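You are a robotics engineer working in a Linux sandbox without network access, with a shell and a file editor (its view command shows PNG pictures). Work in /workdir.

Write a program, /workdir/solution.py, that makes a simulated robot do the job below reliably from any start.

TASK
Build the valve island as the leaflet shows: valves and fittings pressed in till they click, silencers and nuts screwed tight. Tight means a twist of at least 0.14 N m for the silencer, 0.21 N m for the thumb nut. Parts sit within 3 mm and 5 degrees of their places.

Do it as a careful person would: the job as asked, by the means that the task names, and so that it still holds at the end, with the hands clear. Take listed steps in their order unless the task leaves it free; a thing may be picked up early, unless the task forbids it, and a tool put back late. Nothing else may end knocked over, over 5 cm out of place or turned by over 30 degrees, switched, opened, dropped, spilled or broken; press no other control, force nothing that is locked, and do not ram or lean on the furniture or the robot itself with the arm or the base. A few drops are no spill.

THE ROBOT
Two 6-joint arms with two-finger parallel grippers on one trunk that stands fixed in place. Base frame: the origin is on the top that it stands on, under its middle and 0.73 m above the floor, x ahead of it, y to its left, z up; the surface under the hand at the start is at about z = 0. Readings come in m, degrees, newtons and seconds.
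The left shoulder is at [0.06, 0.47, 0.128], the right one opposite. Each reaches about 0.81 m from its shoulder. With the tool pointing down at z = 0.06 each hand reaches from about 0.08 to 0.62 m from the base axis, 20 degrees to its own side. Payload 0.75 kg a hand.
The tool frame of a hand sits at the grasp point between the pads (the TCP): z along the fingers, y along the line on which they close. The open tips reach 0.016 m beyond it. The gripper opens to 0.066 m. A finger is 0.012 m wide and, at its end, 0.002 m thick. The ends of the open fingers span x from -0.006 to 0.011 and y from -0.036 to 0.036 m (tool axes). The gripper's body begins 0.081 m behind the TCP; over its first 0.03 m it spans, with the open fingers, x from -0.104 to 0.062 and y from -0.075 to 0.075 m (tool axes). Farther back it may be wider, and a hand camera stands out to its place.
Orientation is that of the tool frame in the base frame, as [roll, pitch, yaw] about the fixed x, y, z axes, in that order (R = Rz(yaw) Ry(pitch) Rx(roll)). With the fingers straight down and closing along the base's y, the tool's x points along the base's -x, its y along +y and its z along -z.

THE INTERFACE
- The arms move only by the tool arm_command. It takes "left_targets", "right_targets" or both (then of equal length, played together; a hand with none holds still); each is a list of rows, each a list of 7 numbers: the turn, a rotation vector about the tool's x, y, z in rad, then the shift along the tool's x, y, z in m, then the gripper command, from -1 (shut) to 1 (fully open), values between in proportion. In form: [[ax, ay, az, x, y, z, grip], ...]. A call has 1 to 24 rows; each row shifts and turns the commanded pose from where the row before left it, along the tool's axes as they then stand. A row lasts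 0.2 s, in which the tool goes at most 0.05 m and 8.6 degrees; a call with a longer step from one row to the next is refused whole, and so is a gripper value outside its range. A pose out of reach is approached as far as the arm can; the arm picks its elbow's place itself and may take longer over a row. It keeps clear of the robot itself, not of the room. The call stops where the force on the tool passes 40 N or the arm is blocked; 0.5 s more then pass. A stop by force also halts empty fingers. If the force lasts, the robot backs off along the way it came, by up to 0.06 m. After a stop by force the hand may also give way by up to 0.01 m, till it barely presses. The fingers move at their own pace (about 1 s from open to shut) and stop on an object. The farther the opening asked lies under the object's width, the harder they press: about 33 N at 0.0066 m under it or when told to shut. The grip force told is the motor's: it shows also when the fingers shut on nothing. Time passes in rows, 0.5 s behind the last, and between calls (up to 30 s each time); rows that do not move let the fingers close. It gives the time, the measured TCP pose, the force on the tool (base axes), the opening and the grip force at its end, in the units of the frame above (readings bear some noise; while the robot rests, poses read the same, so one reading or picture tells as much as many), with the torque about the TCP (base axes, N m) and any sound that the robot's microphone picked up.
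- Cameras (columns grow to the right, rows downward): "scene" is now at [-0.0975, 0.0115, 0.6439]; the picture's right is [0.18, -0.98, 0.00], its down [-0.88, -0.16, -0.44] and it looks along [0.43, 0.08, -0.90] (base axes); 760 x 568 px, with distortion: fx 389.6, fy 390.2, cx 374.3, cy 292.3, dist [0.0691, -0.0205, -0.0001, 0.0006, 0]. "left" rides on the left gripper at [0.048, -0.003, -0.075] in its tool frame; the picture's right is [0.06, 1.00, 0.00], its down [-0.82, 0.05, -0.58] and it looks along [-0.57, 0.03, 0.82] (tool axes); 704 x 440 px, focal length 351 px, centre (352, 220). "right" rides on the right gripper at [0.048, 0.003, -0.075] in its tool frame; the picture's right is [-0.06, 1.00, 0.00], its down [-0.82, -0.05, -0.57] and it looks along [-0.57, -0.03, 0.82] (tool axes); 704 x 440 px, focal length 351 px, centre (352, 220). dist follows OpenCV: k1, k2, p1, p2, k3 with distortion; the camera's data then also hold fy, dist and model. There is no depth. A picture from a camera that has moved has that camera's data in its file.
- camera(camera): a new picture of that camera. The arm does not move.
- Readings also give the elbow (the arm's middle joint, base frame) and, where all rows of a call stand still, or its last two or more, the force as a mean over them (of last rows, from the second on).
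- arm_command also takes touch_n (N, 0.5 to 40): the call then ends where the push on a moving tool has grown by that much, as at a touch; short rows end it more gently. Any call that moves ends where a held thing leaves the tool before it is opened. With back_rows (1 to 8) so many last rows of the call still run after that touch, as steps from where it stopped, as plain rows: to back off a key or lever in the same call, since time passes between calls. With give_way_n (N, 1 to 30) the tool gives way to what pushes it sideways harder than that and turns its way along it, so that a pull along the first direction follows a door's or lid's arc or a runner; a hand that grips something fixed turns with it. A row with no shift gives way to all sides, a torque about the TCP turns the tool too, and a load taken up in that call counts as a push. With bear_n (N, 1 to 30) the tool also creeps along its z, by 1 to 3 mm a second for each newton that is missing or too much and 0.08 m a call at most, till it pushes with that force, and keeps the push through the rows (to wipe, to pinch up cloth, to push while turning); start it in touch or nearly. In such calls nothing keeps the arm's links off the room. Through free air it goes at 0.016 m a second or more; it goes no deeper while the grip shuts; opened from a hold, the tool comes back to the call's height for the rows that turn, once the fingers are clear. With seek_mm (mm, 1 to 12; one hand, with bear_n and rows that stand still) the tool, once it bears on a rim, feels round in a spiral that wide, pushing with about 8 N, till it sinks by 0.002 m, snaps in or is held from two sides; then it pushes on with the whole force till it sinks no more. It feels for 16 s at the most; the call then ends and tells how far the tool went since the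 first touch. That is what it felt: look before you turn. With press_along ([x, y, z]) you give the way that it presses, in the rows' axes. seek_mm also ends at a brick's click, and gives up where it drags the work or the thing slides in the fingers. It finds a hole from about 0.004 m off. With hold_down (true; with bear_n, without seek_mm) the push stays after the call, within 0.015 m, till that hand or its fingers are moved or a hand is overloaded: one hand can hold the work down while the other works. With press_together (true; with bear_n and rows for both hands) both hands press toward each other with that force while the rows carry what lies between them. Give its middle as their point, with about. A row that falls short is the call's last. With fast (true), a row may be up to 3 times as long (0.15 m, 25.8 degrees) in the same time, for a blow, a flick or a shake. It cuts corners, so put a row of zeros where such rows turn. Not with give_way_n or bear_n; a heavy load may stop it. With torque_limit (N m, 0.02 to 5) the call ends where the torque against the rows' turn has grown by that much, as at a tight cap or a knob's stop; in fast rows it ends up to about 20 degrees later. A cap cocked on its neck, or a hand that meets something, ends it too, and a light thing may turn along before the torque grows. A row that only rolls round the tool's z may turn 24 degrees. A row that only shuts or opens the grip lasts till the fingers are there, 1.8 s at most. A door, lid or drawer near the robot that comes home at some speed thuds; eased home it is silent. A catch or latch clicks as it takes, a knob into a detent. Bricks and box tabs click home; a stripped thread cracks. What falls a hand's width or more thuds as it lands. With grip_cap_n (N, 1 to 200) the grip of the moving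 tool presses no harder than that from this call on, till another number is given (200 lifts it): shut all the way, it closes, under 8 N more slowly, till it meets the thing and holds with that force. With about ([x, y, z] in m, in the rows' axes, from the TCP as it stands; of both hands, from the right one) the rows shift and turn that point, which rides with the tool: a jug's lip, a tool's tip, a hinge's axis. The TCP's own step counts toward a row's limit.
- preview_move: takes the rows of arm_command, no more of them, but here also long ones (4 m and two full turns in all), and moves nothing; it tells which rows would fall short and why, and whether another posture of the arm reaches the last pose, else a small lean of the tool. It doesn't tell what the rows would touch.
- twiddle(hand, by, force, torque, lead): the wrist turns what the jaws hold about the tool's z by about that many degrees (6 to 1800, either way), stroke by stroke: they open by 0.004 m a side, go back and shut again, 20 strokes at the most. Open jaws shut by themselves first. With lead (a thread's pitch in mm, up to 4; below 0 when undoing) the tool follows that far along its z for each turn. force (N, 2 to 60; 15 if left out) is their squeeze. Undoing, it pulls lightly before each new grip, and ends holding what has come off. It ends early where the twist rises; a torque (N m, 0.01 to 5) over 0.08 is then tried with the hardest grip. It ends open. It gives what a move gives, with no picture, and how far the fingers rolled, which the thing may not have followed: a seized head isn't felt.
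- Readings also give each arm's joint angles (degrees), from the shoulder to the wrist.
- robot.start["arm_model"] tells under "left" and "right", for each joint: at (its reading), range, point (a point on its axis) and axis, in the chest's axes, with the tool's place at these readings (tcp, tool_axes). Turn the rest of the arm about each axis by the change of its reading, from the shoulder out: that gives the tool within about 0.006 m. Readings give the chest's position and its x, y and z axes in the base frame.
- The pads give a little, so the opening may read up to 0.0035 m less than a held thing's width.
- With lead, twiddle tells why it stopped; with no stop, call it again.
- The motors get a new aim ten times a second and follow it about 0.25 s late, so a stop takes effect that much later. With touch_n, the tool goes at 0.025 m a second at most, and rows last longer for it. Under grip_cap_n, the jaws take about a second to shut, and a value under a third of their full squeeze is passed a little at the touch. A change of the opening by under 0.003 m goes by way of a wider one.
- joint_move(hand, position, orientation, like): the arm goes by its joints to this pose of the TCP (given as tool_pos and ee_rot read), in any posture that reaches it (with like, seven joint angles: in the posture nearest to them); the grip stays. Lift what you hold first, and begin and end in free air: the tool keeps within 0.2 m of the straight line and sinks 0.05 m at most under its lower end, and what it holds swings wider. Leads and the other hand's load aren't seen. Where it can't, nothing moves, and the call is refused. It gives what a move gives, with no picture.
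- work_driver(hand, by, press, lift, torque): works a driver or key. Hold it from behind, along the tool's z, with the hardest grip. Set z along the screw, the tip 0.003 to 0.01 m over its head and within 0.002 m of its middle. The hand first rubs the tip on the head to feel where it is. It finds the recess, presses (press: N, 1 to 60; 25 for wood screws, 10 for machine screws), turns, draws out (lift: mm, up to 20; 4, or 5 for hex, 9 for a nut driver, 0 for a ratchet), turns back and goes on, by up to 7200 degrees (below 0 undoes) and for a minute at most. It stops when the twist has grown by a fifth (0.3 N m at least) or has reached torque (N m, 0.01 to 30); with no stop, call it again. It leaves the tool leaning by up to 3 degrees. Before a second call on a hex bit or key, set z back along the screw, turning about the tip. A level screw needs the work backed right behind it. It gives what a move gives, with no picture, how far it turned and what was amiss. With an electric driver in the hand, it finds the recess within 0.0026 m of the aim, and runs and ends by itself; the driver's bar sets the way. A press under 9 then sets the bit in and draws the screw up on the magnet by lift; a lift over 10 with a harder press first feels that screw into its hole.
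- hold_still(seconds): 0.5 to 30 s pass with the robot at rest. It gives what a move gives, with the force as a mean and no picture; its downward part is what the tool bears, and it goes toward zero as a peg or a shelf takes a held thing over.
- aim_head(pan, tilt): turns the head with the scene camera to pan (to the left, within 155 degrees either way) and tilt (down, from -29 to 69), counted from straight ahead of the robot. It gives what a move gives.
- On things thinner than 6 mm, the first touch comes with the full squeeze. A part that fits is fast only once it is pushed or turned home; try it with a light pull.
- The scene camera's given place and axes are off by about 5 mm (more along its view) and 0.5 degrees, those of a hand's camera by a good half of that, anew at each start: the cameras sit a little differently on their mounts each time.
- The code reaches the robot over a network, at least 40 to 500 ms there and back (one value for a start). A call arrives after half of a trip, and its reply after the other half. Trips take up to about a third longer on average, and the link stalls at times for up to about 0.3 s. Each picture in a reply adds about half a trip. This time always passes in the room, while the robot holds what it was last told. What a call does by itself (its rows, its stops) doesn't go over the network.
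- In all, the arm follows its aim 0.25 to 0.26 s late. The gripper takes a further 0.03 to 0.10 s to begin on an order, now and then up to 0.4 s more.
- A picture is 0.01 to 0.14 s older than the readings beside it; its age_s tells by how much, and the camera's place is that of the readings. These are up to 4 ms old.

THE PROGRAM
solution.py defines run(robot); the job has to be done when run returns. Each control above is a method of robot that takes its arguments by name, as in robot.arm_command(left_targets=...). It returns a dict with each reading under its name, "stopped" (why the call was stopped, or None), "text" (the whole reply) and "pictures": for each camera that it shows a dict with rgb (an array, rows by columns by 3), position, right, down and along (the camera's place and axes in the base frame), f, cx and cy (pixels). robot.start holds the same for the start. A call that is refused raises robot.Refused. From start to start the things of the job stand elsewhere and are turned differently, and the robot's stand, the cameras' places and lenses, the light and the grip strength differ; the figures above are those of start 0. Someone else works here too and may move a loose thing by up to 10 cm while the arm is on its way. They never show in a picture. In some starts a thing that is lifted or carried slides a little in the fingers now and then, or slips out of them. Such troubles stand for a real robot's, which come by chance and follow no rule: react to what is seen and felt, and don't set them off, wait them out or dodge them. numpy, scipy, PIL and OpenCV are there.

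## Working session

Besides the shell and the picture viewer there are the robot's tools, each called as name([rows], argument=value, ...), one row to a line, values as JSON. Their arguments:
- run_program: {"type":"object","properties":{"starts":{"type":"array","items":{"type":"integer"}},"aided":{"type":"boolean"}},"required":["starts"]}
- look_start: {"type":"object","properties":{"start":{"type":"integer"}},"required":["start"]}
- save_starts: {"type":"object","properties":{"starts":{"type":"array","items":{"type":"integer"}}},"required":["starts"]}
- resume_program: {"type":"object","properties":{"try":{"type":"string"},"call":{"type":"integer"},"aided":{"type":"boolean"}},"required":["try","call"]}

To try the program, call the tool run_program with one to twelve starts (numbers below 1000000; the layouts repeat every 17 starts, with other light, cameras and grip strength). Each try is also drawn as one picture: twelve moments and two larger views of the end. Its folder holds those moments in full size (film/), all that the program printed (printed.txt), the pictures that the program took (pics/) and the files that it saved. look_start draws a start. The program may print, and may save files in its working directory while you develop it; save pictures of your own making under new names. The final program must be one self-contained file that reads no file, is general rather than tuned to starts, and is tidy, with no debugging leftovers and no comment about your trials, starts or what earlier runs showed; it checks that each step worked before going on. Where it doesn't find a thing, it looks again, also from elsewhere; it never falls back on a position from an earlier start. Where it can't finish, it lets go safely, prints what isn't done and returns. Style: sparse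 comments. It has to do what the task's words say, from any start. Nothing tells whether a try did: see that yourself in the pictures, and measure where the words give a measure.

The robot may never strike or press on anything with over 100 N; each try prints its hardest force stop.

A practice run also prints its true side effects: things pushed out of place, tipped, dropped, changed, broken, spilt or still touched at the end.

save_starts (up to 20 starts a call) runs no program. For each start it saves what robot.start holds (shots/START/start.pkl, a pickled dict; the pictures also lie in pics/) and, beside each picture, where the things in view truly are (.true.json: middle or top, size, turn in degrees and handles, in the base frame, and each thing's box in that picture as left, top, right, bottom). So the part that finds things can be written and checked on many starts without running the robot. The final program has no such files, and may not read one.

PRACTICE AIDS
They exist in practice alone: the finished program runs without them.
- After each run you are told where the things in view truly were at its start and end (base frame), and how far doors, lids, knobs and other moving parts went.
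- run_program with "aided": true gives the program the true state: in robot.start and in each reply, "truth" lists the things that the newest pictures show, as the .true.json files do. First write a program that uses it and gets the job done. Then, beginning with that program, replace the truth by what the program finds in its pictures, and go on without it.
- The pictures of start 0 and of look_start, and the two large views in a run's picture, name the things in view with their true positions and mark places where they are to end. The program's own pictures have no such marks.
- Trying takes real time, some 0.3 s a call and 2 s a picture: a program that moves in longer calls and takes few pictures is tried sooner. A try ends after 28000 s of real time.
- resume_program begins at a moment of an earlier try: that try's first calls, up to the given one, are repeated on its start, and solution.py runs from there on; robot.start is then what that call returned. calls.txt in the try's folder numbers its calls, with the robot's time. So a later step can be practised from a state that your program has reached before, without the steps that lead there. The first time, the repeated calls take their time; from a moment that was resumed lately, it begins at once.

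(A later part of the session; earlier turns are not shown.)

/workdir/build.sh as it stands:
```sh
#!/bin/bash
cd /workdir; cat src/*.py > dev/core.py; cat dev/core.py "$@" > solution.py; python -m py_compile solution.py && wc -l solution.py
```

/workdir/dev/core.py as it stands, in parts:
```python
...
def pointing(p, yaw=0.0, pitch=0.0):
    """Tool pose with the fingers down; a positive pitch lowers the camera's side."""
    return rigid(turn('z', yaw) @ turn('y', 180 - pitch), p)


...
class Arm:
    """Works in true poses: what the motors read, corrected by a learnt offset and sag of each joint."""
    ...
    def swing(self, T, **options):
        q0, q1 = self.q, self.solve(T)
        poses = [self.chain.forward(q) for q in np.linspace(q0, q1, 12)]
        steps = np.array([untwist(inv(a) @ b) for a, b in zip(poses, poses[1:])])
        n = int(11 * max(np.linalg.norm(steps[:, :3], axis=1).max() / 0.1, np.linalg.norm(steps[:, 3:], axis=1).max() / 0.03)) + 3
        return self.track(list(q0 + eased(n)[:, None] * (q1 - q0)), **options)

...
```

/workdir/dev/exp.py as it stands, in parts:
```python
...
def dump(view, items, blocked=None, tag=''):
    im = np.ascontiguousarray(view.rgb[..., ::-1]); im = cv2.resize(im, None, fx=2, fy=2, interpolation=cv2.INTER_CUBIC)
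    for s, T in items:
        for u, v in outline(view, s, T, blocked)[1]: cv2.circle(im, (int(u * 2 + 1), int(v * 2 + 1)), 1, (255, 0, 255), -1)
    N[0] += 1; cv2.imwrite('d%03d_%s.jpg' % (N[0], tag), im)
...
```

```bash
cd /workdir && cat src/35_arm.py src/40_world.py src/45_survey.py
```

```text
def pointing(p, yaw=0.0, pitch=0.0):
    """Tool pose with the fingers down; a positive pitch lowers the camera's side."""
    return rigid(turn('z', yaw) @ turn('y', 180 - pitch), p)


def moved(T, d):
    return rigid(T[:3, :3], T[:3, 3] + d)


def raised(T, dz):
    return moved(T, [0, 0, dz])


def between(A, B, s):
    spin = rotvec(A[:3, :3].T @ B[:3, :3])
    return rigid(A[:3, :3] @ Rot.from_rotvec(spin * s).as_matrix(), A[:3, 3] + (B - A)[:3, 3] * s)


def eased(n):
    s = np.arange(1, n + 1) / n
    return (s + s * s * (3 - 2 * s)) / 2


class Arm:
    """Works in true poses: what the motors read, corrected by a learnt offset and sag of each joint."""
    STICK = np.radians([0.27, 0.55, 0.5, 0.13, 0.15, 0.22])
    STIFF = np.array([43, 265, 227, 10.4, 37, 10.4])
    DOUBT = np.radians([2] * 6 + [1.5, 2, 3])

    def __init__(self, robot, side):
        self.robot, self.side = robot, side
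        self.chain = Chain(robot.start['arm_model'][side], np.array(robot.start['chest position']))
        self.error = np.zeros(9)
        self.grip = 1.0
        self.heard = ''
        self.note(robot.start)
        self.aim = self.q.copy()
        self.mount = inv(self.chain.forward(self.q)) @ View(robot.start['pictures'][side]).read
        self.lens = self.mount

    def note(self, reply):
        self.reply = reply
        R = Rot.from_euler('xyz', reply[self.side + '_ee_rot'], degrees=True).as_matrix()
        self.q = self.chain.refine(rigid(R, reply[self.side + '_tool_pos']), self.chain.angles(reply[self.side + '_joint angles']))
        self.gap = reply[self.side + '_finger_gap']
        self.force = np.array(reply[self.side + '_wrist_force'])
        self.heard += reply['text'].lower()
        return reply

    def slack(self, q, error=None):
        e = self.error if error is None else error
        T, points, axes = self.chain.frames(q)
        load = (np.cross(T[:3, 3] - points, [0, 0, -1]) * axes).sum(1)
        return e[:6] + load * np.array([0, e[6], e[7], e[8], e[8], 0])

    def pose(self, error=None):
        return self.chain.forward(self.q + self.slack(self.q, error))

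    def eye(self, error=None):
        return self.pose(error) @ self.lens

    def solve(self, T):
        q = self.chain.inverse(T)
        return None if q is None else q - self.slack(q - self.error[:6])

    def play(self, aims, **options):
        rows, T = [], self.chain.forward(self.aim)
        for q in aims:
            T1 = self.chain.forward(q)
            rows.append([float(v) for v in untwist(inv(T) @ T1)] + [float(self.grip)])
            T = T1
        for part in np.array_split(rows, (len(rows) + 23) // 24):
            self.note(self.robot.arm_command(**{self.side + '_targets': part.tolist()}, **options))
            if self.reply['stopped']:
                self.aim = self.q.copy()
                return False
        self.aim = np.array(aims[-1])
        return True

    def track(self, path, **options):
        """Follows joint angles, each aim led by the joint's friction."""
        lead, last, aims = self.aim - self.q, self.q, []
        driven = np.zeros(6, bool)
        for q in path:
            going = np.abs(q - last) > 3e-4
            lead = np.where(going, np.sign(q - last) * self.STICK, lead)
            last = np.where(going, q, last)
            driven |= going
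            aims.append(last + lead)
        done = self.play(aims, **options)
        if done:
            self.aim = self.q + np.where(driven, lead, np.clip(self.aim - self.q, -self.STICK, self.STICK))
        return done

    def nudge(self, T, gain=0.7):
        miss = self.solve(T) - self.q
        going = np.abs(miss) > np.radians([0.035, 0.06, 0.06, 0.07, 0.07, 0.15])
        lead = np.where(going, np.sign(miss) * self.STICK, self.aim - self.q)
        start = self.q + np.where(going, 0.6 * lead + 0.4 * (self.aim - self.q), lead)
        end = self.q + lead + gain * miss * going
        if self.play([start + s * (end - start) for s in np.linspace(0, 1, 5)]):
            self.aim = self.q + np.clip(self.aim - self.q, -1.1 * self.STICK, 1.1 * self.STICK)

    def settle(self, T, within=0.5 * MM, tries=6):
        for _ in range(tries):
            now = self.pose()
            miss, spin = T[:3, 3] - now[:3, 3], np.linalg.norm(rotvec(now[:3, :3].T @ T[:3, :3]))
            if np.linalg.norm(miss[:2]) < within and abs(miss[2]) < 3 * within and spin < 16 * within:
                return True
            self.nudge(T)
        return False

    def line(self, T, step=0.02, **options):
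        T0 = self.pose()
        n = int(max(np.linalg.norm(T[:3, 3] - T0[:3, 3]) / step, np.linalg.norm(rotvec(T0[:3, :3].T @ T[:3, :3])) / 0.08)) + 3
        return self.track([self.solve(between(T0, T, s)) for s in eased(n)], **options)

    def swing(self, T, **options):
        q0, q1 = self.q, self.solve(T)
        poses = [self.chain.forward(q) for q in np.linspace(q0, q1, 12)]
        steps = np.array([untwist(inv(a) @ b) for a, b in zip(poses, poses[1:])])
        n = int(11 * max(np.linalg.norm(steps[:, :3], axis=1).max() / 0.1, np.linalg.norm(steps[:, 3:], axis=1).max() / 0.03)) + 3
        return self.track(list(q0 + eased(n)[:, None] * (q1 - q0)), **options)

    def push(self, force, rows=6, sway=0.0):
        """Leans on what the hand touches with this force, however the joints give."""
        J = self.chain.jacobian(self.q)[3:]
        torque = J.T @ force
        end = self.q + torque / self.STIFF + self.STICK * np.tanh(torque / 0.3)
        aims = list(self.aim + eased(rows)[:, None] * (end - self.aim))
        if sway:
            aims += [end + J.T @ (sway * np.sin(np.pi * s) * np.array([np.cos(13 * s), np.sin(13 * s), 0])) / self.STIFF for s in np.linspace(0, 1, 18)]
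        return self.play(aims)

    def jaws(self, gap, **options):
        self.grip = np.clip(gap / 0.033 - 1, -1, 1)
        self.play([self.aim], **options)

    def look(self):
        view = View(self.robot.camera(camera=self.side)['pictures'][self.side])
        self.q = self.chain.refine(view.read @ inv(self.mount), self.q)
        return view

    def shade(self, view):
        mask = np.zeros((view.h, view.w), np.uint8)
        g = self.gap / 2 / MM
        knuckles = [block(-24, 15, s * (g + 7), s * (g + 75), -55, -25) for s in (-1, 1)]
        for solid in knuckles + [np.vstack([f, 1.6 * f[4:] - 0.6 * f[[1, 2, 0, 3]]]) for f in fingers(self.gap)]:
            cam = apply(inv(self.lens), solid)
            cv2.fillConvexPoly(mask, cv2.convexHull(np.clip(view.project(cam), -4000, 4000).astype(np.int32)), 1)
        return cv2.dilate(mask, np.ones((7, 7)))

    def find_fingers(self, view):
        """The fingertips in the picture tell where the camera sits on the hand."""
        shape = Shape([('black', f) for f in fingers(self.gap)])
        shape.weight *= (shape.p[:, 2] > -18 * MM) * np.where(shape.p[:, 2] > 15.9 * MM, 4, 1)
        shape.crease[:] = False
        T0 = inv(self.mount)
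        prior = T0, np.diag([1 / 0.004 ** 2] * 3 + [1 / 0.004 ** 2] * 3)
        starts = search(view, shape, T0, 50, scales=(0.93, 0.965, 1, 1.035, 1.07), keep=5)
        T, score, _ = max((fit(view, shape, T, prior) for T in starts), key=lambda found: found[1])
        if score > 0.5:
            self.lens = inv(T)
        return score


class Thing:
    def __init__(self, kind, T):
        self.kind, self.T, self.shape = kind, T, SHAPES[kind]
        self.slot = None


def slid(T, d):
    return rigid(turn('z', np.degrees(d[2])) @ T[:3, :3], T[:3, 3] + [d[0], d[1], 0])


def joined(parts):
    solids = [(c, apply(T, v)) for shape, T in parts for c, v in zip(shape.colours, shape.corners)]
    holes = [(*(apply(T, np.array(h[:3]) * MM) / MM), h[3]) for shape, T in parts for h in shape.holes]
    return Shape(solids, holes, 2 * MM)


class Tracker:
    """One Kalman filter over the cameras' errors and the places of things on the table."""
    FLOOR = np.diag([0.004] * 3 + [0.6 * MM] * 3) ** 2

    def __init__(self):
        self.P = np.zeros((0, 0))
        self.members = []

    def add(self, member, doubt):
        if member not in self.members:
            member.slot = len(self.P) + np.arange(len(doubt))
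            self.P = np.pad(self.P, (0, len(doubt)))
            self.members.append(member)
        self.P[member.slot, :] = self.P[:, member.slot] = 0
        self.loosen(member, doubt)

    def loosen(self, member, doubt):
        self.P[member.slot, member.slot] += np.square(doubt)

    def expect(self, camera, thing, d):
        return inv(camera.eye(camera.error + d[:-3])) @ slid(thing.T, d[-3:])

    def slope(self, camera, thing, d):
        T = self.expect(camera, thing, d)
        return T, np.array([untwist(inv(T) @ self.expect(camera, thing, d + e)) for e in 1e-4 * np.eye(len(d))]).T / 1e-4

    def prior(self, camera, thing):
        idx = np.r_[camera.slot, thing.slot]
        T, J = self.slope(camera, thing, np.zeros(len(idx)))
        return T, np.linalg.inv(J @ self.P[np.ix_(idx, idx)] @ J.T + self.FLOOR)

    def update(self, camera, thing, T, H):
        idx = np.r_[camera.slot, thing.slot]
        gained = H - self.prior(camera, thing)[1]
        step = np.zeros(len(self.P))
        for _ in range(3):
            now, J = self.slope(camera, thing, step[idx])
            PJ = self.P[:, idx] @ J.T
            info = np.linalg.inv(J @ PJ[idx] + self.FLOOR)
            step = PJ @ info @ (untwist(inv(now) @ T) + J @ step[idx])
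        self.P = self.P - PJ @ (info - info @ np.linalg.inv(info + gained) @ info) @ PJ.T
        self.P = (self.P + self.P.T) / 2
        for member in self.members:
            if isinstance(member, Thing):
                member.T = slid(member.T, step[member.slot])
            else:
                member.error = member.error + step[member.slot]


def locate(view, shape, prior, blocked):
    """The best fit within what the prior allows: pose, score and information."""
    T0, info = prior
    spread = np.sqrt(np.linalg.eigvalsh(np.linalg.inv(info)[3:, 3:])[-1])
    distance = np.linalg.norm(apply(T0, shape.points.mean(0)))
    radius = np.clip(3 * spread / distance * view.f[0], 8, 130)
    spin = np.degrees(np.sqrt(np.linalg.inv(info)[2, 2])) if np.ptp(shape.points[:, :2], axis=0).max() > 0.04 else 0
    spins = np.arange(-min(spin // 1.2, 4), min(spin // 1.2, 4) + 1) * 2.5
    scales = (0.92, 0.96, 1, 1.04, 1.08) if radius > 40 else (1,)
    best = T0, 0.0, info
    for T in [T0] + search(view, shape, T0, radius, blocked, spins, scales, 5 if radius > 20 else 2):
        T, score, H = fit(view, shape, T, prior, blocked, (6, 3, 2))
        miss = untwist(inv(T0) @ T)
        score -= 0.004 * miss @ info @ miss
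        if score > best[1]:
            best = T, score, H
    return best


class Overhead(View):
    """A picture turned as if its camera looked straight down on the table."""
    PIXEL, FAR, SIDE = 1.6 * MM, 0.72, 0.68

    def __init__(self, view, eye):
        self.read = rigid(np.array([[0., -1, 0], [-1, 0, 0], [0, 0, -1]]), eye[:3, 3])
        self.h, self.w = 520, 850
        self.f = np.full(2, eye[2, 3] / self.PIXEL)
        self.c = np.array([self.SIDE - eye[1, 3], self.FAR - eye[0, 3]]) / self.PIXEL
        rays = self.ray(np.stack(np.meshgrid(np.arange(self.w), np.arange(self.h)), -1)) @ self.read[:3, :3].T
        self.ground = (eye[:3, 3] + rays * eye[2, 3])[..., :2]
        uv = view.project(rays @ eye[:3, :3])
        self.seen = ((uv > 2) & (uv < [view.w - 3, view.h - 3])).all(-1)
        self.rgb = view.sample(np.clip(uv, -9, 2000), view.rgb)
        self.img = cv2.GaussianBlur(self.rgb.astype(np.float32), (0, 0), 0.7)
```

```bash
cd /workdir && cat dev/exp.py dev/e1.py dev/lay.py dev/base.py dev/t1.py dev/show.py dev/sheet.py; ls shots/3 shots/3/pics; ls runs
```

```text
import pickle, os
np.set_printoptions(precision=2, suppress=True, linewidth=200)
OUT = open('out.txt', 'w')
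def say(*a): print(*a, file=OUT, flush=True)
def fmt(T): x = untwist(T); return np.r_[np.degrees(x[:3]), x[3:] * 1e3]
NAMES = {'kick valve': 'kick', 'lift valve': 'lift', 'belt valve': 'belt', 'tape valve': 'tape', 'tube fitting': 'fitting', 'thumb nut': 'nut', 'clamp rail': 'rail'}
N = [0]
def dump(view, items, blocked=None, tag=''):
    im = np.ascontiguousarray(view.rgb[..., ::-1]); im = cv2.resize(im, None, fx=2, fy=2, interpolation=cv2.INTER_CUBIC)
    for s, T in items:
        for u, v in outline(view, s, T, blocked)[1]: cv2.circle(im, (int(u * 2 + 1), int(v * 2 + 1)), 1, (255, 0, 255), -1)
    N[0] += 1; cv2.imwrite('d%03d_%s.jpg' % (N[0], tag), im)
class Ex:
    def __init__(s, robot):
        s.robot = robot; s.tr = Tracker(); s.arms = {h: Arm(robot, h) for h in ('left', 'right')}
        for h, a in s.arms.items():
            a.find_fingers(View(robot.start['pictures'][h])); s.tr.add(a, a.DOUBT)
        for h, sg in (('left', 1), ('right', -1)): s.arms[h].swing(pointing([.3, sg * .55, .2]))
        robot.aim_head(pan=0, tilt=62)
        s.things = []
        for t in s.truth():
            k = NAMES.get(t['name'], t['name'])
            if k in SHAPES and t['tilt'] < 10:
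                th = Thing(k, rigid(turn('z', t['yaw']), [*t['centre'][:2], 0])); s.things.append(th); s.tr.add(th, [.002, .002, .02])
        s.man = s.get('manifold'); s.parts = [(SHAPES['manifold'], np.eye(4))]
    def truth(s): return s.robot.camera(camera='scene')['truth']
    def get(s, k, near=(.3, 0)): return min([t for t in s.things if t.kind == k], key=lambda t: np.linalg.norm(t.T[:2, 3] - near))
    def see(s, a, th, view=None, blocked=None, tag='see'):
        view = view or a.look(); b = a.shade(view) if blocked is None else blocked
        s.tr.loosen(a, a.DOUBT * .03)
        pr = s.tr.prior(a, th); T, sc, H = locate(view, th.shape, pr, b)
        say(tag, th.kind, round(sc, 2), fmt(inv(pr[0]) @ T)); dump(view, [(th.shape, T)], b, tag)
        if sc > .3: s.tr.update(a, th, T, H)
        return a.eye() @ T
    def go(s, a, T, z=.16):
        P = a.pose()
        if P[2, 3] < z - .01: a.line(raised(P, z - P[2, 3]))
        a.swing(raised(T, max(0, z - T[2, 3])))
        if T[2, 3] < z: a.line(T)
    def calibrate(s, a):
        sg = 1 if a.side == 'left' else -1
        for yaw, pitch, z in ((-45, 20, .19), (-110, 10, .16), (0, -20, .16)):
            s.go(a, pointing(s.man.T[:3, 3] + [-.02, sg * .05, z], sg * yaw, pitch)); s.see(a, s.man, tag='cal')
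            say('err', np.degrees(a.error))
    def held(s, a, th, view, G):
        b = a.shade(view); T0 = inv(a.lens) @ G
        cov = np.diag([.012, .04, .012, .0015, .0006, .0015]) ** 2
        A = np.zeros((6, 6)); R = G[:3, :3].T; A[:3, :3] = A[3:, 3:] = R; c = inv(G)[:3, 3] + R @ [0, 0, .01]; A[3:, :3] = np.cross(c, R.T).T
        T, sc, H = locate(view, th.shape, (T0, np.linalg.inv(A @ cov @ A.T)), b)
        say('held', round(sc, 2), fmt(a.lens @ T @ inv(G)), 'gap', a.gap); dump(view, [(th.shape, T)], b, 'held')
        return a.lens @ T, cv2.dilate(th.shape.draw(view, T, b.copy()), np.ones((5, 5)))
    def pick(s, a, th, g, width):
        a.jaws(min(.066, width + .024))
        s.go(a, raised(th.T @ g, .06)); W = s.see(a, th)
        a.line(raised(W @ g, .025)); W = s.see(a, th)
        a.line(W @ g, .006); say('at', fmt(inv(W @ g) @ a.pose())); ok = a.settle(W @ g, .7 * MM); say('settled', ok, fmt(inv(W @ g) @ a.pose()))
        W = s.see(a, th); G = inv(a.pose()) @ W; G[1, 3] -= apply(G, g[:3, 3])[1]
        a.jaws(0)
        a.line(raised(a.pose(), .03), .01)
        return s.held(a, th, a.look(), G)[0]
    def hover(s, a, th, G, seat, heights=(.05, .02), off=(0, 0, 0)):
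        S = rigid(None, np.array(seat) * MM + off)
        s.go(a, raised(s.man.T @ S @ inv(G), heights[0]))
        for h in heights[1:] + (None,):
            view = a.look(); G, b = s.held(a, th, view, G); M = s.see(a, s.man, view, b, 'man')
            P = a.pose() @ G; D = inv(M @ S) @ P
            if th.kind in ('fitting', 'silencer', 'nut'): S = S @ rigid(turn('z', np.degrees(np.arctan2(D[1, 0], D[0, 0]))))
            say('rel', fmt(inv(M @ S) @ P)); goal = M @ S @ inv(G)
            if h: a.line(raised(goal, h), .008); say('at', fmt(inv(M @ S) @ a.pose() @ G)); a.settle(raised(goal, h))
        s.rel = lambda: fmt(inv(M @ S) @ a.pose() @ G)
        return goal, G
    def add(s, th, seat):
        s.parts.append((th.shape, rigid(None, np.array(seat) * MM))); s.man.shape = joined(s.parts); s.things.remove(th); s.tr.loosen(s.man, [.001, .001, .005])
    def true(s, name):
        T = s.truth(); m = [t for t in T if t['name'] == 'manifold']
        say('truth', [(t['centre'], t['yaw'], t['tilt']) for t in m])
        if m:
            M = inv(rigid(turn('z', m[0]['yaw']), [*m[0]['centre'][:2], 0]))
            for t in T:
                p = apply(M, t['centre'])
                if abs(p[0]) < .14 and abs(p[1]) < .06 and t['name'] != 'manifold': say('   ', t['name'], p * 1e3, t['yaw'], t['tilt'], t['foot_top_z'], {k: v for k, v in t.items() if k not in ('name', 'centre', 'size', 'yaw', 'tilt', 'foot_top_z', 'box')})
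def grasp(th, z, yaw, pitch=0, y=0):
    """world yaw"""
    return pointing([0, y * MM, z * MM], yaw - np.degrees(np.arctan2(th.T[1, 0], th.T[0, 0])), pitch)

def brief(a): return [l for l in a.reply['text'].split('\n') if not l.startswith(('left_', 'right_', 'chest', 'head', 'time', 'left joints', 'right joints'))], a.force, a.reply[a.side + '_torque']
CALLS = []
_play = Arm.play
def play(self, aims, **o):
    q0, a0 = self.q.copy(), self.aim.copy(); r = _play(self, aims, **o); CALLS.append((self.side, q0, a0, np.array(aims), self.q.copy(), self.force, self.reply[self.side + '_torque'])); return r
Arm.play = play
def insert(x, a, th, G, seat, off, depth=11):
    goal, G = x.hover(a, th, G, seat, off=np.array(off) * MM, heights=(depth * MM + .04, depth * MM + .01))
    for h in (depth + 5, depth + 1.5):
        a.line(raised(goal, h * MM), .003); say(h, x.rel())
    a.line(raised(goal, (depth - 8) * MM), .002); say('down', x.rel(), brief(a))
    return goal, G
def finish(x, a, th, G, seat, w):
    a.push([0, 0, -1]); x.held(a, th, a.look(), G)
    a.jaws(w); say(brief(a)); a.line(raised(a.pose(), .05), .01); x.add(th, seat); x.see(a, x.man); x.true('')

def tz(a): return np.array(a.reply[a.side + '_torque']) @ a.chain.forward(a.q)[:3, 2]
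def roll(a, deg, step=24, **o):
    n = int(np.ceil(abs(deg) / step)); return a.play([a.aim + np.radians([0, 0, 0, 0, 0, deg * (i + 1) / n]) for i in range(n)], **o)
def screw(x, a, th, G, goal, w, strokes):
    total = 0; tight = False
    for k in range(strokes):
        while a.q[5] < np.radians(130):
            q0 = a.q[5]; roll(a, 20 if tight else 46, 23); total += np.degrees(a.q[5] - q0); t1 = tz(a)
            say('  roll %.0f t %.2f lag %.2f gap %.1f' % (total, t1, np.degrees(a.aim[5] - a.q[5]), a.gap * 1e3), x.rel()[3:], brief(a)[:2])
            tight = tight or t1 > .2
        z = x.rel()[5]; P = a.pose()
        a.play([a.aim + s * (a.q - a.aim) for s in (.5, 1, 1)]); a.jaws(w + .008)
        roll(a, -130 - np.degrees(a.q[5]), 23); say(' back %.2f' % tz(a), x.rel()[3:])
        P = a.pose(); P[:2, 3] = (goal @ G)[:2, 3]; P[:3, :3] = pointing([0, 0, 0], np.degrees(np.arctan2(P[0, 1] * -1, P[1, 1])))[:3, :3]; a.settle(P, 1 * MM)
        a.jaws(0); x.true('')
        if tight: break
def run(robot):
    x = Ex(robot)
    try:
        if x.man.T[1, 3] > 0:
            a = x.arms['left']; x.calibrate(a)
            for kind, seat, off in (('kick', (-48, 14.2, 13), (0, 0, 0)), ('lift', (-16, 14.2, 13), (1.5, 0, 0))):
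                th = x.get(kind); g = pointing([0, 0, .033], 180, 0) @ rigid(None, [-.002, 0, 0])
                G = x.pick(a, th, g, .06); goal, G = insert(x, a, th, G, seat, off)
                for f, sw in ((3, 0), (3, 2), (8, 0), (13, 0), (18, 0)):
                    a.push([0, 0, -f], sway=sw); say(f, sw, x.rel(), brief(a))
                    if 'snap' in a.reply['text']: break
                finish(x, a, th, G, seat, .066)
            th = x.get('rail'); g = pointing([.010, 0, .026], 0, 0); seat = (0, 30, 50)
            G = x.pick(a, th, g, .012); goal, G = insert(x, a, th, G, seat, (0, 0, 0), 26)
            a.line(raised(goal, 0), .004); say('down', x.rel(), brief(a))
            a.push([0, 0, -2]); say(x.rel(), brief(a))
            finish(x, a, th, G, seat, .02)
            kind, seat, z, depth, w, n = 'nut', (-88, 30, 55), 33, 21, .028, 13
            th = x.get(kind, (.1, .1))
        else:
            a = x.arms['right']; x.calibrate(a)
            kind, seat, z, depth, w, n = 'silencer', (112, -26, 15), 43, 9, .024, 9
            th = x.get(kind, (.3, -.3))
        G = x.pick(a, th, grasp(th, z, 180), .027)
        G = G @ rigid(turn('z', np.degrees(np.arctan2(*(inv(G)[[1, 0], 0]))) + 90))
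        goal, G = insert(x, a, th, G, seat, (0, 0, 0), depth)
        a.line(raised(goal, .004), .003); a.push([0, 0, -2]); say(x.rel(), brief(a)); x.true('')
        screw(x, a, th, G, goal, w, n)
        dump(a.look(), [], None, 'tw'); a.jaws(w + .008)
        a.line(raised(a.pose(), .05), .01); x.add(th, seat); x.see(a, x.man); x.true('')
    finally:
        pickle.dump(CALLS, open('calls.pkl', 'wb'))
import json,glob,numpy as np
def things(s):
    out=[]
    for f in sorted(glob.glob(f'/workdir/shots/{s%17}/pics/*.true.json')):
        for t in json.load(open(f))['things']:
            if not any(o['name']==t['name'] and o['centre']==t['centre'] for o in out): out.append(t)
    return out
if __name__=='__main__':
  import cv2
  ims=[]
  for s in range(17):
    im=np.full((330,480,3),255,np.uint8)
    P=lambda x,y:(int(240-y*400),int(300-x*400))
    for t in things(s):
        c=t['centre'];sz=t['size'];a=np.radians(t['yaw']);R=np.array([[np.cos(a),-np.sin(a)],[np.sin(a),np.cos(a)]])
        col={'kick valve':(255,0,0),'lift valve':(0,160,0),'belt valve':(0,200,230),'tape valve':(0,0,255),'tube fitting':(255,180,0),'silencer':(0,100,200),'thumb nut':(0,0,0),'clamp rail':(120,0,0)}.get(t['name'],(150,150,150))
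        pts=[P(*(np.array(c[:2])+R@[i*sz[0]/2,j*sz[1]/2])) for i,j in((1,1),(1,-1),(-1,-1),(-1,1))]
        if col==(150,150,150): cv2.polylines(im,[np.array(pts)],True,col)
        else: cv2.fillPoly(im,[np.array(pts)],col)
        if t['name']=='manifold':
            for x in(-.088,.088): cv2.circle(im,P(*(np.array(c[:2])+R@[x,.03])),2,(0,0,0),-1)
    for y in(.47,-.47): cv2.circle(im,P(.06,y),228,(200,200,255)); cv2.circle(im,P(.06,y),35,(0,0,0))
    cv2.circle(im,P(0,0),20,(0,0,0)); cv2.putText(im,str(s),(5,25),0,.8,(0,0,0),2); cv2.rectangle(im,(0,0),(479,329),(0,0,0))
    ims.append(im)
  ims+=[im*0]*3
  cv2.imwrite('v/lay.png',np.vstack([np.hstack(ims[i:i+4]) for i in range(0,20,4)]))
import numpy as np, time, pickle
from scipy.spatial.transform import Rotation as Rot

def pose(r, h):
    return np.array(r[h+'_tool_pos']), Rot.from_euler('xyz', r[h+'_ee_rot'], degrees=True).as_matrix()

def down(yaw=0, pitch=0, roll=0):
    return Rot.from_euler('z', yaw, degrees=True).as_matrix() @ Rot.from_euler('y', -pitch, degrees=True).as_matrix() @ Rot.from_euler('x', roll, degrees=True).as_matrix() @ np.diag([-1., 1, -1])

def rows(p0, R0, p1, R1, g, step=0.03, ang=7):
    rv = Rot.from_matrix(R0.T @ R1).as_rotvec()
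    n = int(max(1, np.ceil(np.linalg.norm(p1-p0)/step), np.ceil(np.degrees(np.linalg.norm(rv))/ang)))
    out = []; R = R0
    for i in range(n):
        out.append(list(rv/n) + list(R.T @ (p1-p0)/n) + [g])
        R = R @ Rot.from_rotvec(rv/n).as_matrix()
    return out

CAM = np.array([0.048, 0, -0.075]); ALONG = np.array([-0.57, 0, 0.82]); DOWN = np.array([-0.82, 0, -0.57])

class X:
    def __init__(s, robot):
        s.robot = robot; s.r = robot.start; s.log = []
        s.cmd = {h: pose(s.r, h) for h in ('left', 'right')}
        s.g = {'left': 1, 'right': 1}
    def go(s, h, p, R, g=None, **kw):
        p = np.array(p, float)
        if g is not None: s.g[h] = g
        rs = rows(*s.cmd[h], p, R, s.g[h])
        for i in range(0, len(rs), 24):
            s.r = s.robot.arm_command(**{h+'_targets': rs[i:i+24]}, **kw)
        s.cmd[h] = (p, R)
        pm, Rm = pose(s.r, h)
        print(h, 'err', np.round((pm-p)*1000, 1), np.round(np.degrees(Rot.from_matrix(Rm @ R.T).as_rotvec()), 1), s.r['stopped'], s.r['time'])
    def pic(s, h, tag=''):
        c = s.robot.camera(camera=h)
        s.log.append(dict(tag=tag, h=h, pic={k: v for k, v in c['pictures'][h].items()}, r={k: v for k, v in s.r.items() if k not in ('pictures',)}, truth=c.get('truth')))
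        return c
    def look(s, h, target, d, yaw, pitch, v=-0.3, roll=0, tag=''):
        R = down(yaw, pitch, roll)
        ray = ALONG + v*DOWN; ray /= np.linalg.norm(ray)
        s.go(h, np.array(target) - R @ (CAM + d*ray), R)
        return s.pic(h, tag)
    def save(s):
        pickle.dump(s.log, open('log.pkl', 'wb'))
import sys,time,pickle; sys.path.insert(0,'dev')
from core import *
from show import tile
np.set_printoptions(precision=2,suppress=True,linewidth=200)
class R: pass
ims=[]
for s in list(range(17)):
    r=R(); r.start=pickle.load(open(f'shots/{s}/start.pkl','rb'))
    for h in('left','right'):
        a=Arm(r,h); v=View(r.start['pictures'][h]); t=time.time(); sc=a.find_fingers(v)
        print(s,h,round(sc,2),untwist(a.lens@inv(a.mount))*[57,57,57,1e3,1e3,1e3],round(time.time()-t,2))
r=R(); r.start=pickle.load(open(f'shots/9/start.pkl','rb')); a=Arm(r,'right')
F=[l for l in pickle.load(open('runs/005_start9/log.pkl','rb')) if l['tag']=='finger' and l['h']=='right']
for l in F[:4]:
    v=View(l['pic']); a.gap=l['r']['right_finger_gap']; print(a.find_fingers(v),untwist(a.lens@inv(a.mount))*[57,57,57,1e3,1e3,1e3])
    im=(255*(v.rgb[...,::-1]/255.)**.6).astype(np.uint8); cv2.drawContours(im,cv2.findContours(a.shade(v),cv2.RETR_LIST,1)[0],-1,(0,0,255)); ims.append(cv2.resize(im,None,fx=.7,fy=.7))
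tile(ims,2,'v/a.png')
from vision import *
def overlay(view, items, scale=3, pad=25, blocked=None, box=None, gamma=1.0):
    im = np.clip((view.rgb[..., ::-1]/255.)**gamma*255,0,255).astype(np.uint8)
    uvs = [outline(view, s, T, blocked)[1] for s, T in items]
    allp = np.vstack(uvs)
    if box is None:
        x0, y0 = np.maximum(allp.min(0) - pad, 0).astype(int); x1, y1 = (allp.max(0) + pad).astype(int)
    else: x0, y0, x1, y1 = box
    big = cv2.resize(im[y0:y1, x0:x1], None, fx=scale, fy=scale, interpolation=cv2.INTER_CUBIC)
    for u, v in allp:
        cv2.circle(big, (int((u-x0+.5)*scale), int((v-y0+.5)*scale)), 1 if scale > 3 else 0, (255, 0, 255), -1)
    return big
def tile(ims, cols, out):
    h = max(i.shape[0] for i in ims); w = max(i.shape[1] for i in ims)
    ims = [cv2.copyMakeBorder(i, 0, h-i.shape[0], 0, w-i.shape[1], 0) for i in ims]
    while len(ims) % cols: ims.append(np.zeros_like(ims[0]))
    cv2.imwrite(out, np.vstack([np.hstack(ims[k:k+cols]) for k in range(0, len(ims), cols)]))
def darkmask(view):
    g = view.img.max(2); m = (g < 0.42*np.percentile(g, 80)).astype(np.uint8)
    m = cv2.morphologyEx(m, cv2.MORPH_OPEN, np.ones((9, 9)))
    n, lab, st, _ = cv2.connectedComponentsWithStats(m)
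    m = np.isin(lab, [i for i in range(1, n) if st[i, 4] > 8000]).astype(np.uint8)
    return cv2.dilate(m, np.ones((9, 9)))
import sys,glob,cv2,numpy as np
d=sys.argv[1]; sc=float(sys.argv[2]); cols=int(sys.argv[3]); ims=[]
for k in sys.argv[4:]:
    crop=None
    if ':' in k: k,c=k.split(':'); crop=[int(v) for v in c.split(',')]
    f=sorted(glob.glob(f'/workdir/runs/{d}*/d{int(k):03d}_*.jpg') if k.isdigit() else glob.glob(f'/workdir/runs/{d}*/{k}'))[0]
    im=cv2.imread(f)
    if crop: im=im[crop[1]:crop[3],crop[0]:crop[2]]
    im=cv2.resize(im,None,fx=sc,fy=sc,interpolation=cv2.INTER_AREA); cv2.putText(im,f.split('/')[-1][:-4],(4,14),0,.5,(0,0,255),1); ims.append(im)
h=max(i.shape[0] for i in ims); w=max(i.shape[1] for i in ims)
ims=[cv2.copyMakeBorder(i,0,h-i.shape[0],0,w-i.shape[1],0) for i in ims]
while len(ims)%cols: ims.append(ims[0]*0)
cv2.imwrite('/workdir/v/a.png',np.vstack([np.hstack(ims[k:k+cols]) for k in range(0,len(ims),cols)]))
shots/3:
pics
start.pkl

shots/3/pics:
000_left.json
000_left.png
000_left.true.json
000_right.json
000_right.png
000_right.true.json
000_scene.json
000_scene.png
000_scene.true.json
002_start11
003_start11
004_start11
005_start26
005_start43
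005_start9
006_start26
007_start1
008_start1
008_start18
008_start2
009_start15
010_start13
010_start15
011_start0
011_start13
```

View /workdir/start0/pics/000_scene.png

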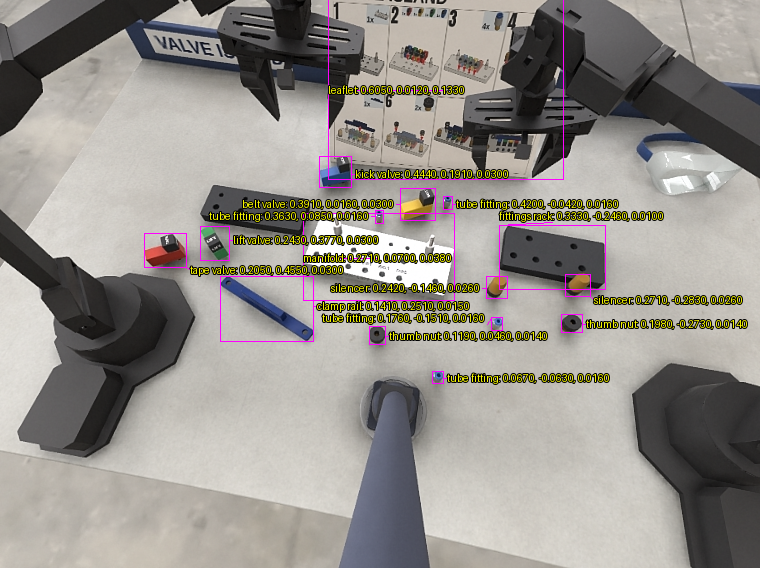

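View /workdir/v/lay.png

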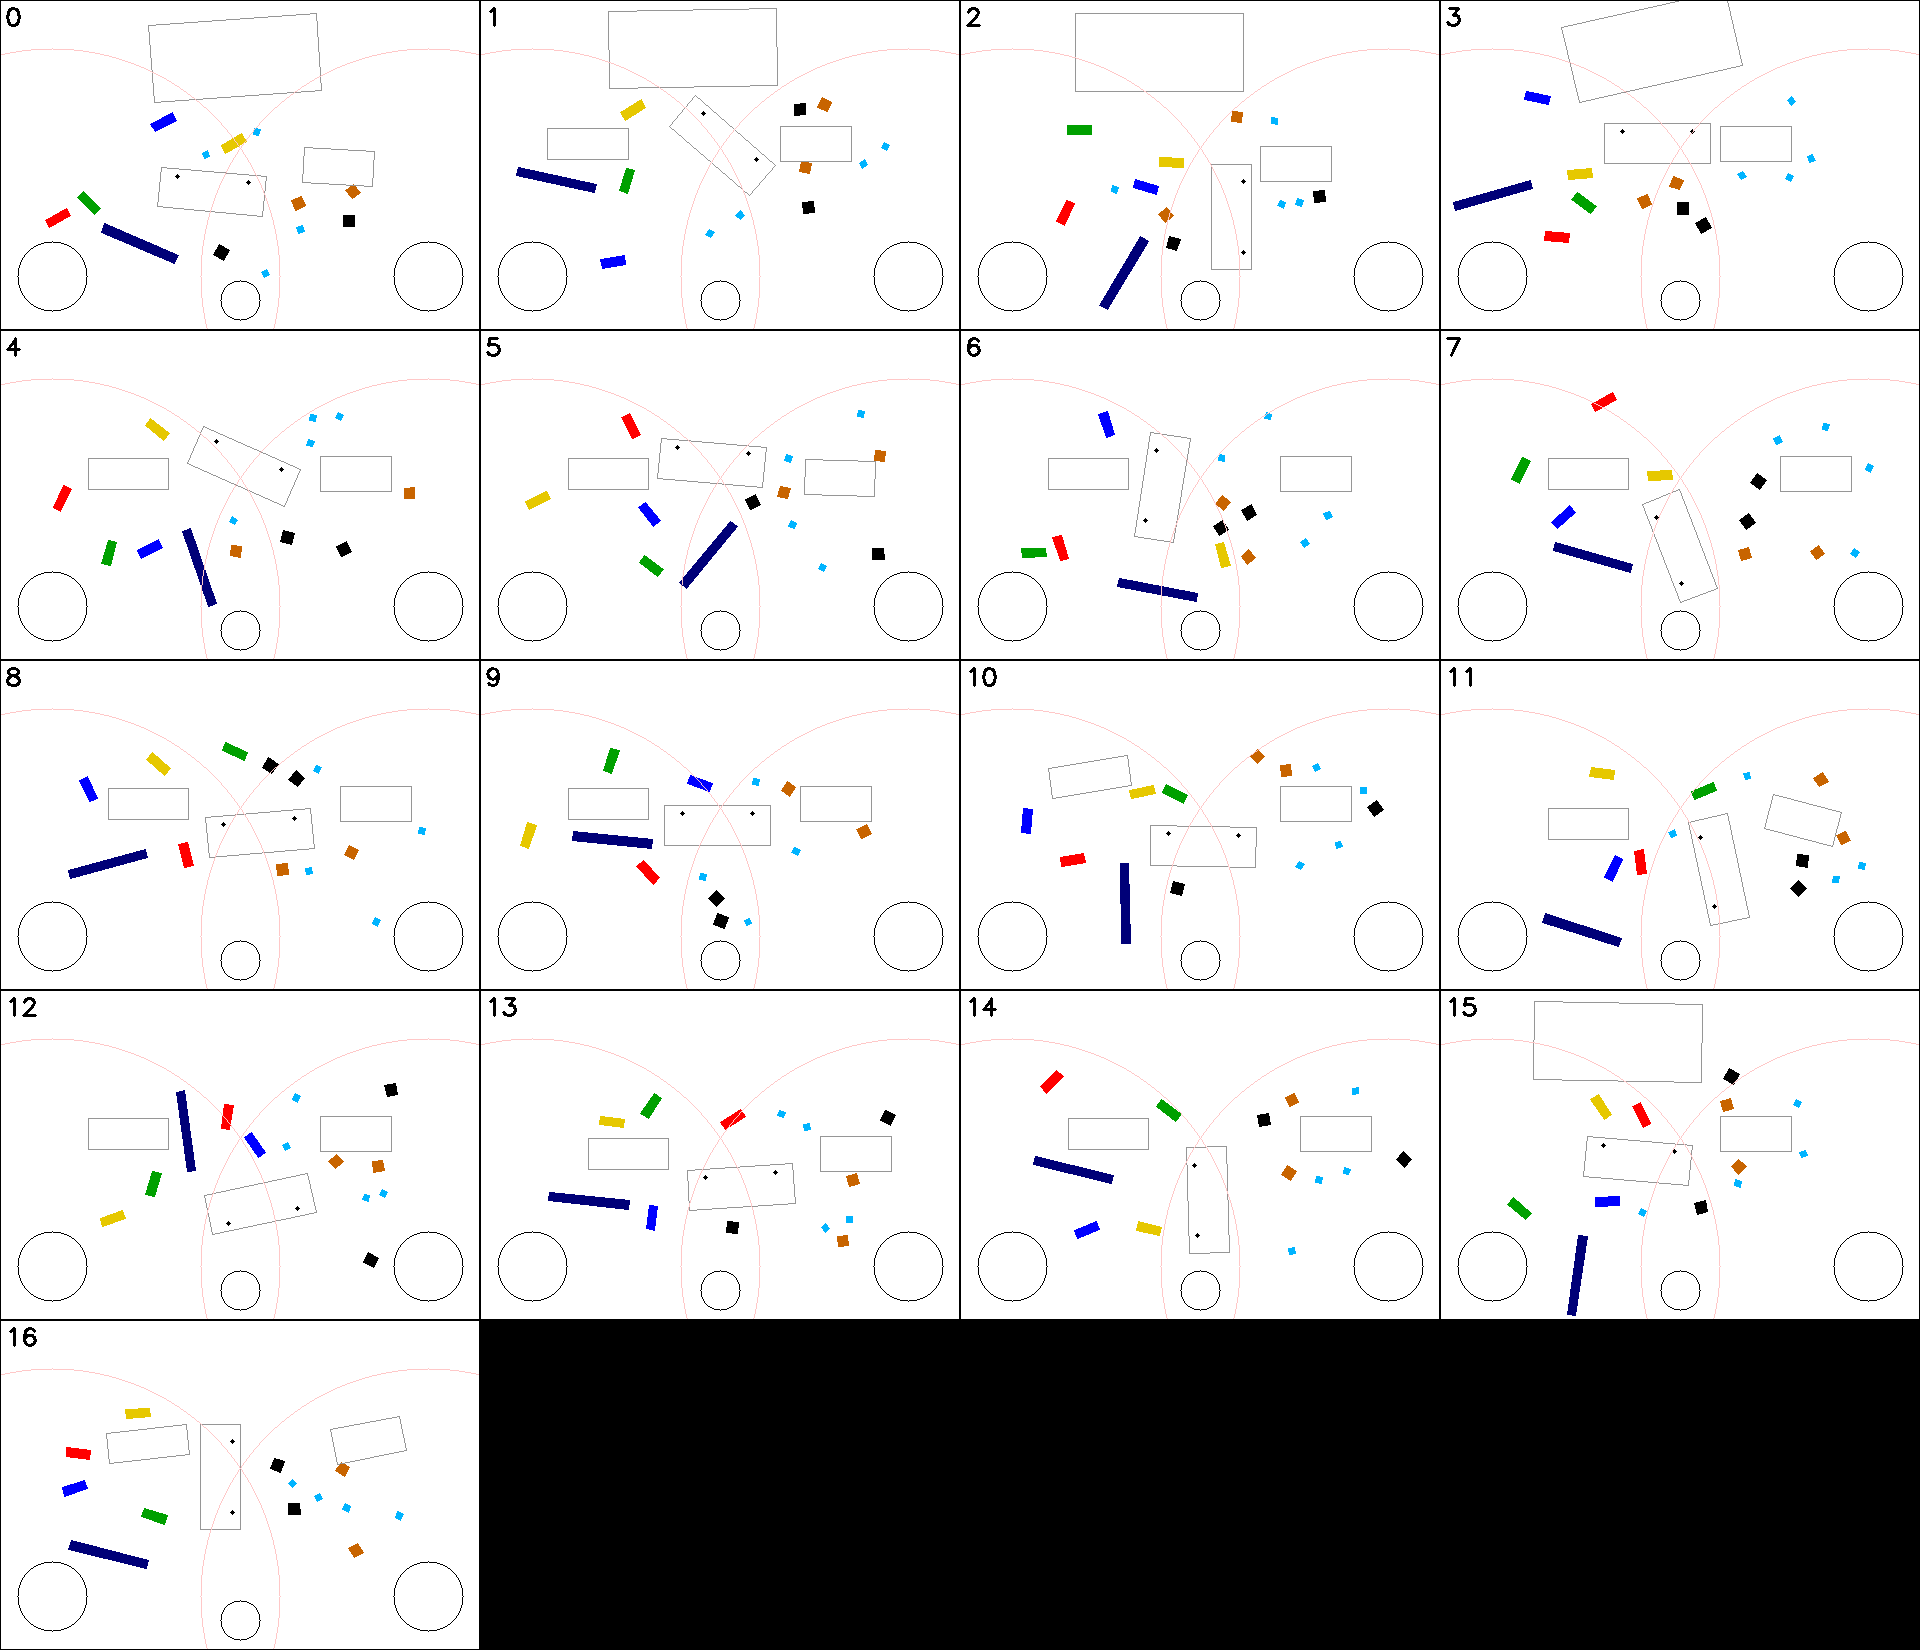

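```bash
cd /workdir && cat > dev/c1.py <<'EOF'
import pickle
def run(robot):
    arms = {h: Arm(robot, h) for h in ('left', 'right')}
    log = []
    def keep(tag, cam, c, a=None):
        log.append(dict(tag=tag, cam=cam, pic=c['pictures'][cam], truth=c.get('truth'), q={h: b.q.copy() for h, b in arms.items()}, gap=a and a.gap))
    for h, sg in (('left', 1), ('right', -1)):
        arms[h].swing(pointing([.2, sg * .66, .22], sg * 55))
    robot.aim_head(pan=0, tilt=62)
    keep('main', 'scene', robot.camera(camera='scene'))
    robot.aim_head(pan=0, tilt=35)
    keep('far', 'scene', robot.camera(camera='scene'))
    for h, sg in (('left', 1), ('right', -1)):
        a = arms[h]
        for p, yaw in (((.3, sg * .42, .2), 0), ((.27, sg * .17, .2), -sg * 50)):
            a.swing(pointing(p, yaw, -20))
            keep('hand', h, robot.camera(camera=h), a)
        a.swing(pointing([.2, sg * .66, .22], sg * 55))
    pickle.dump(dict(log=log, start=robot.start), open('log.pkl', 'wb'))
EOF
./build.sh dev/c1.py
```

```text
629 solution.py
```

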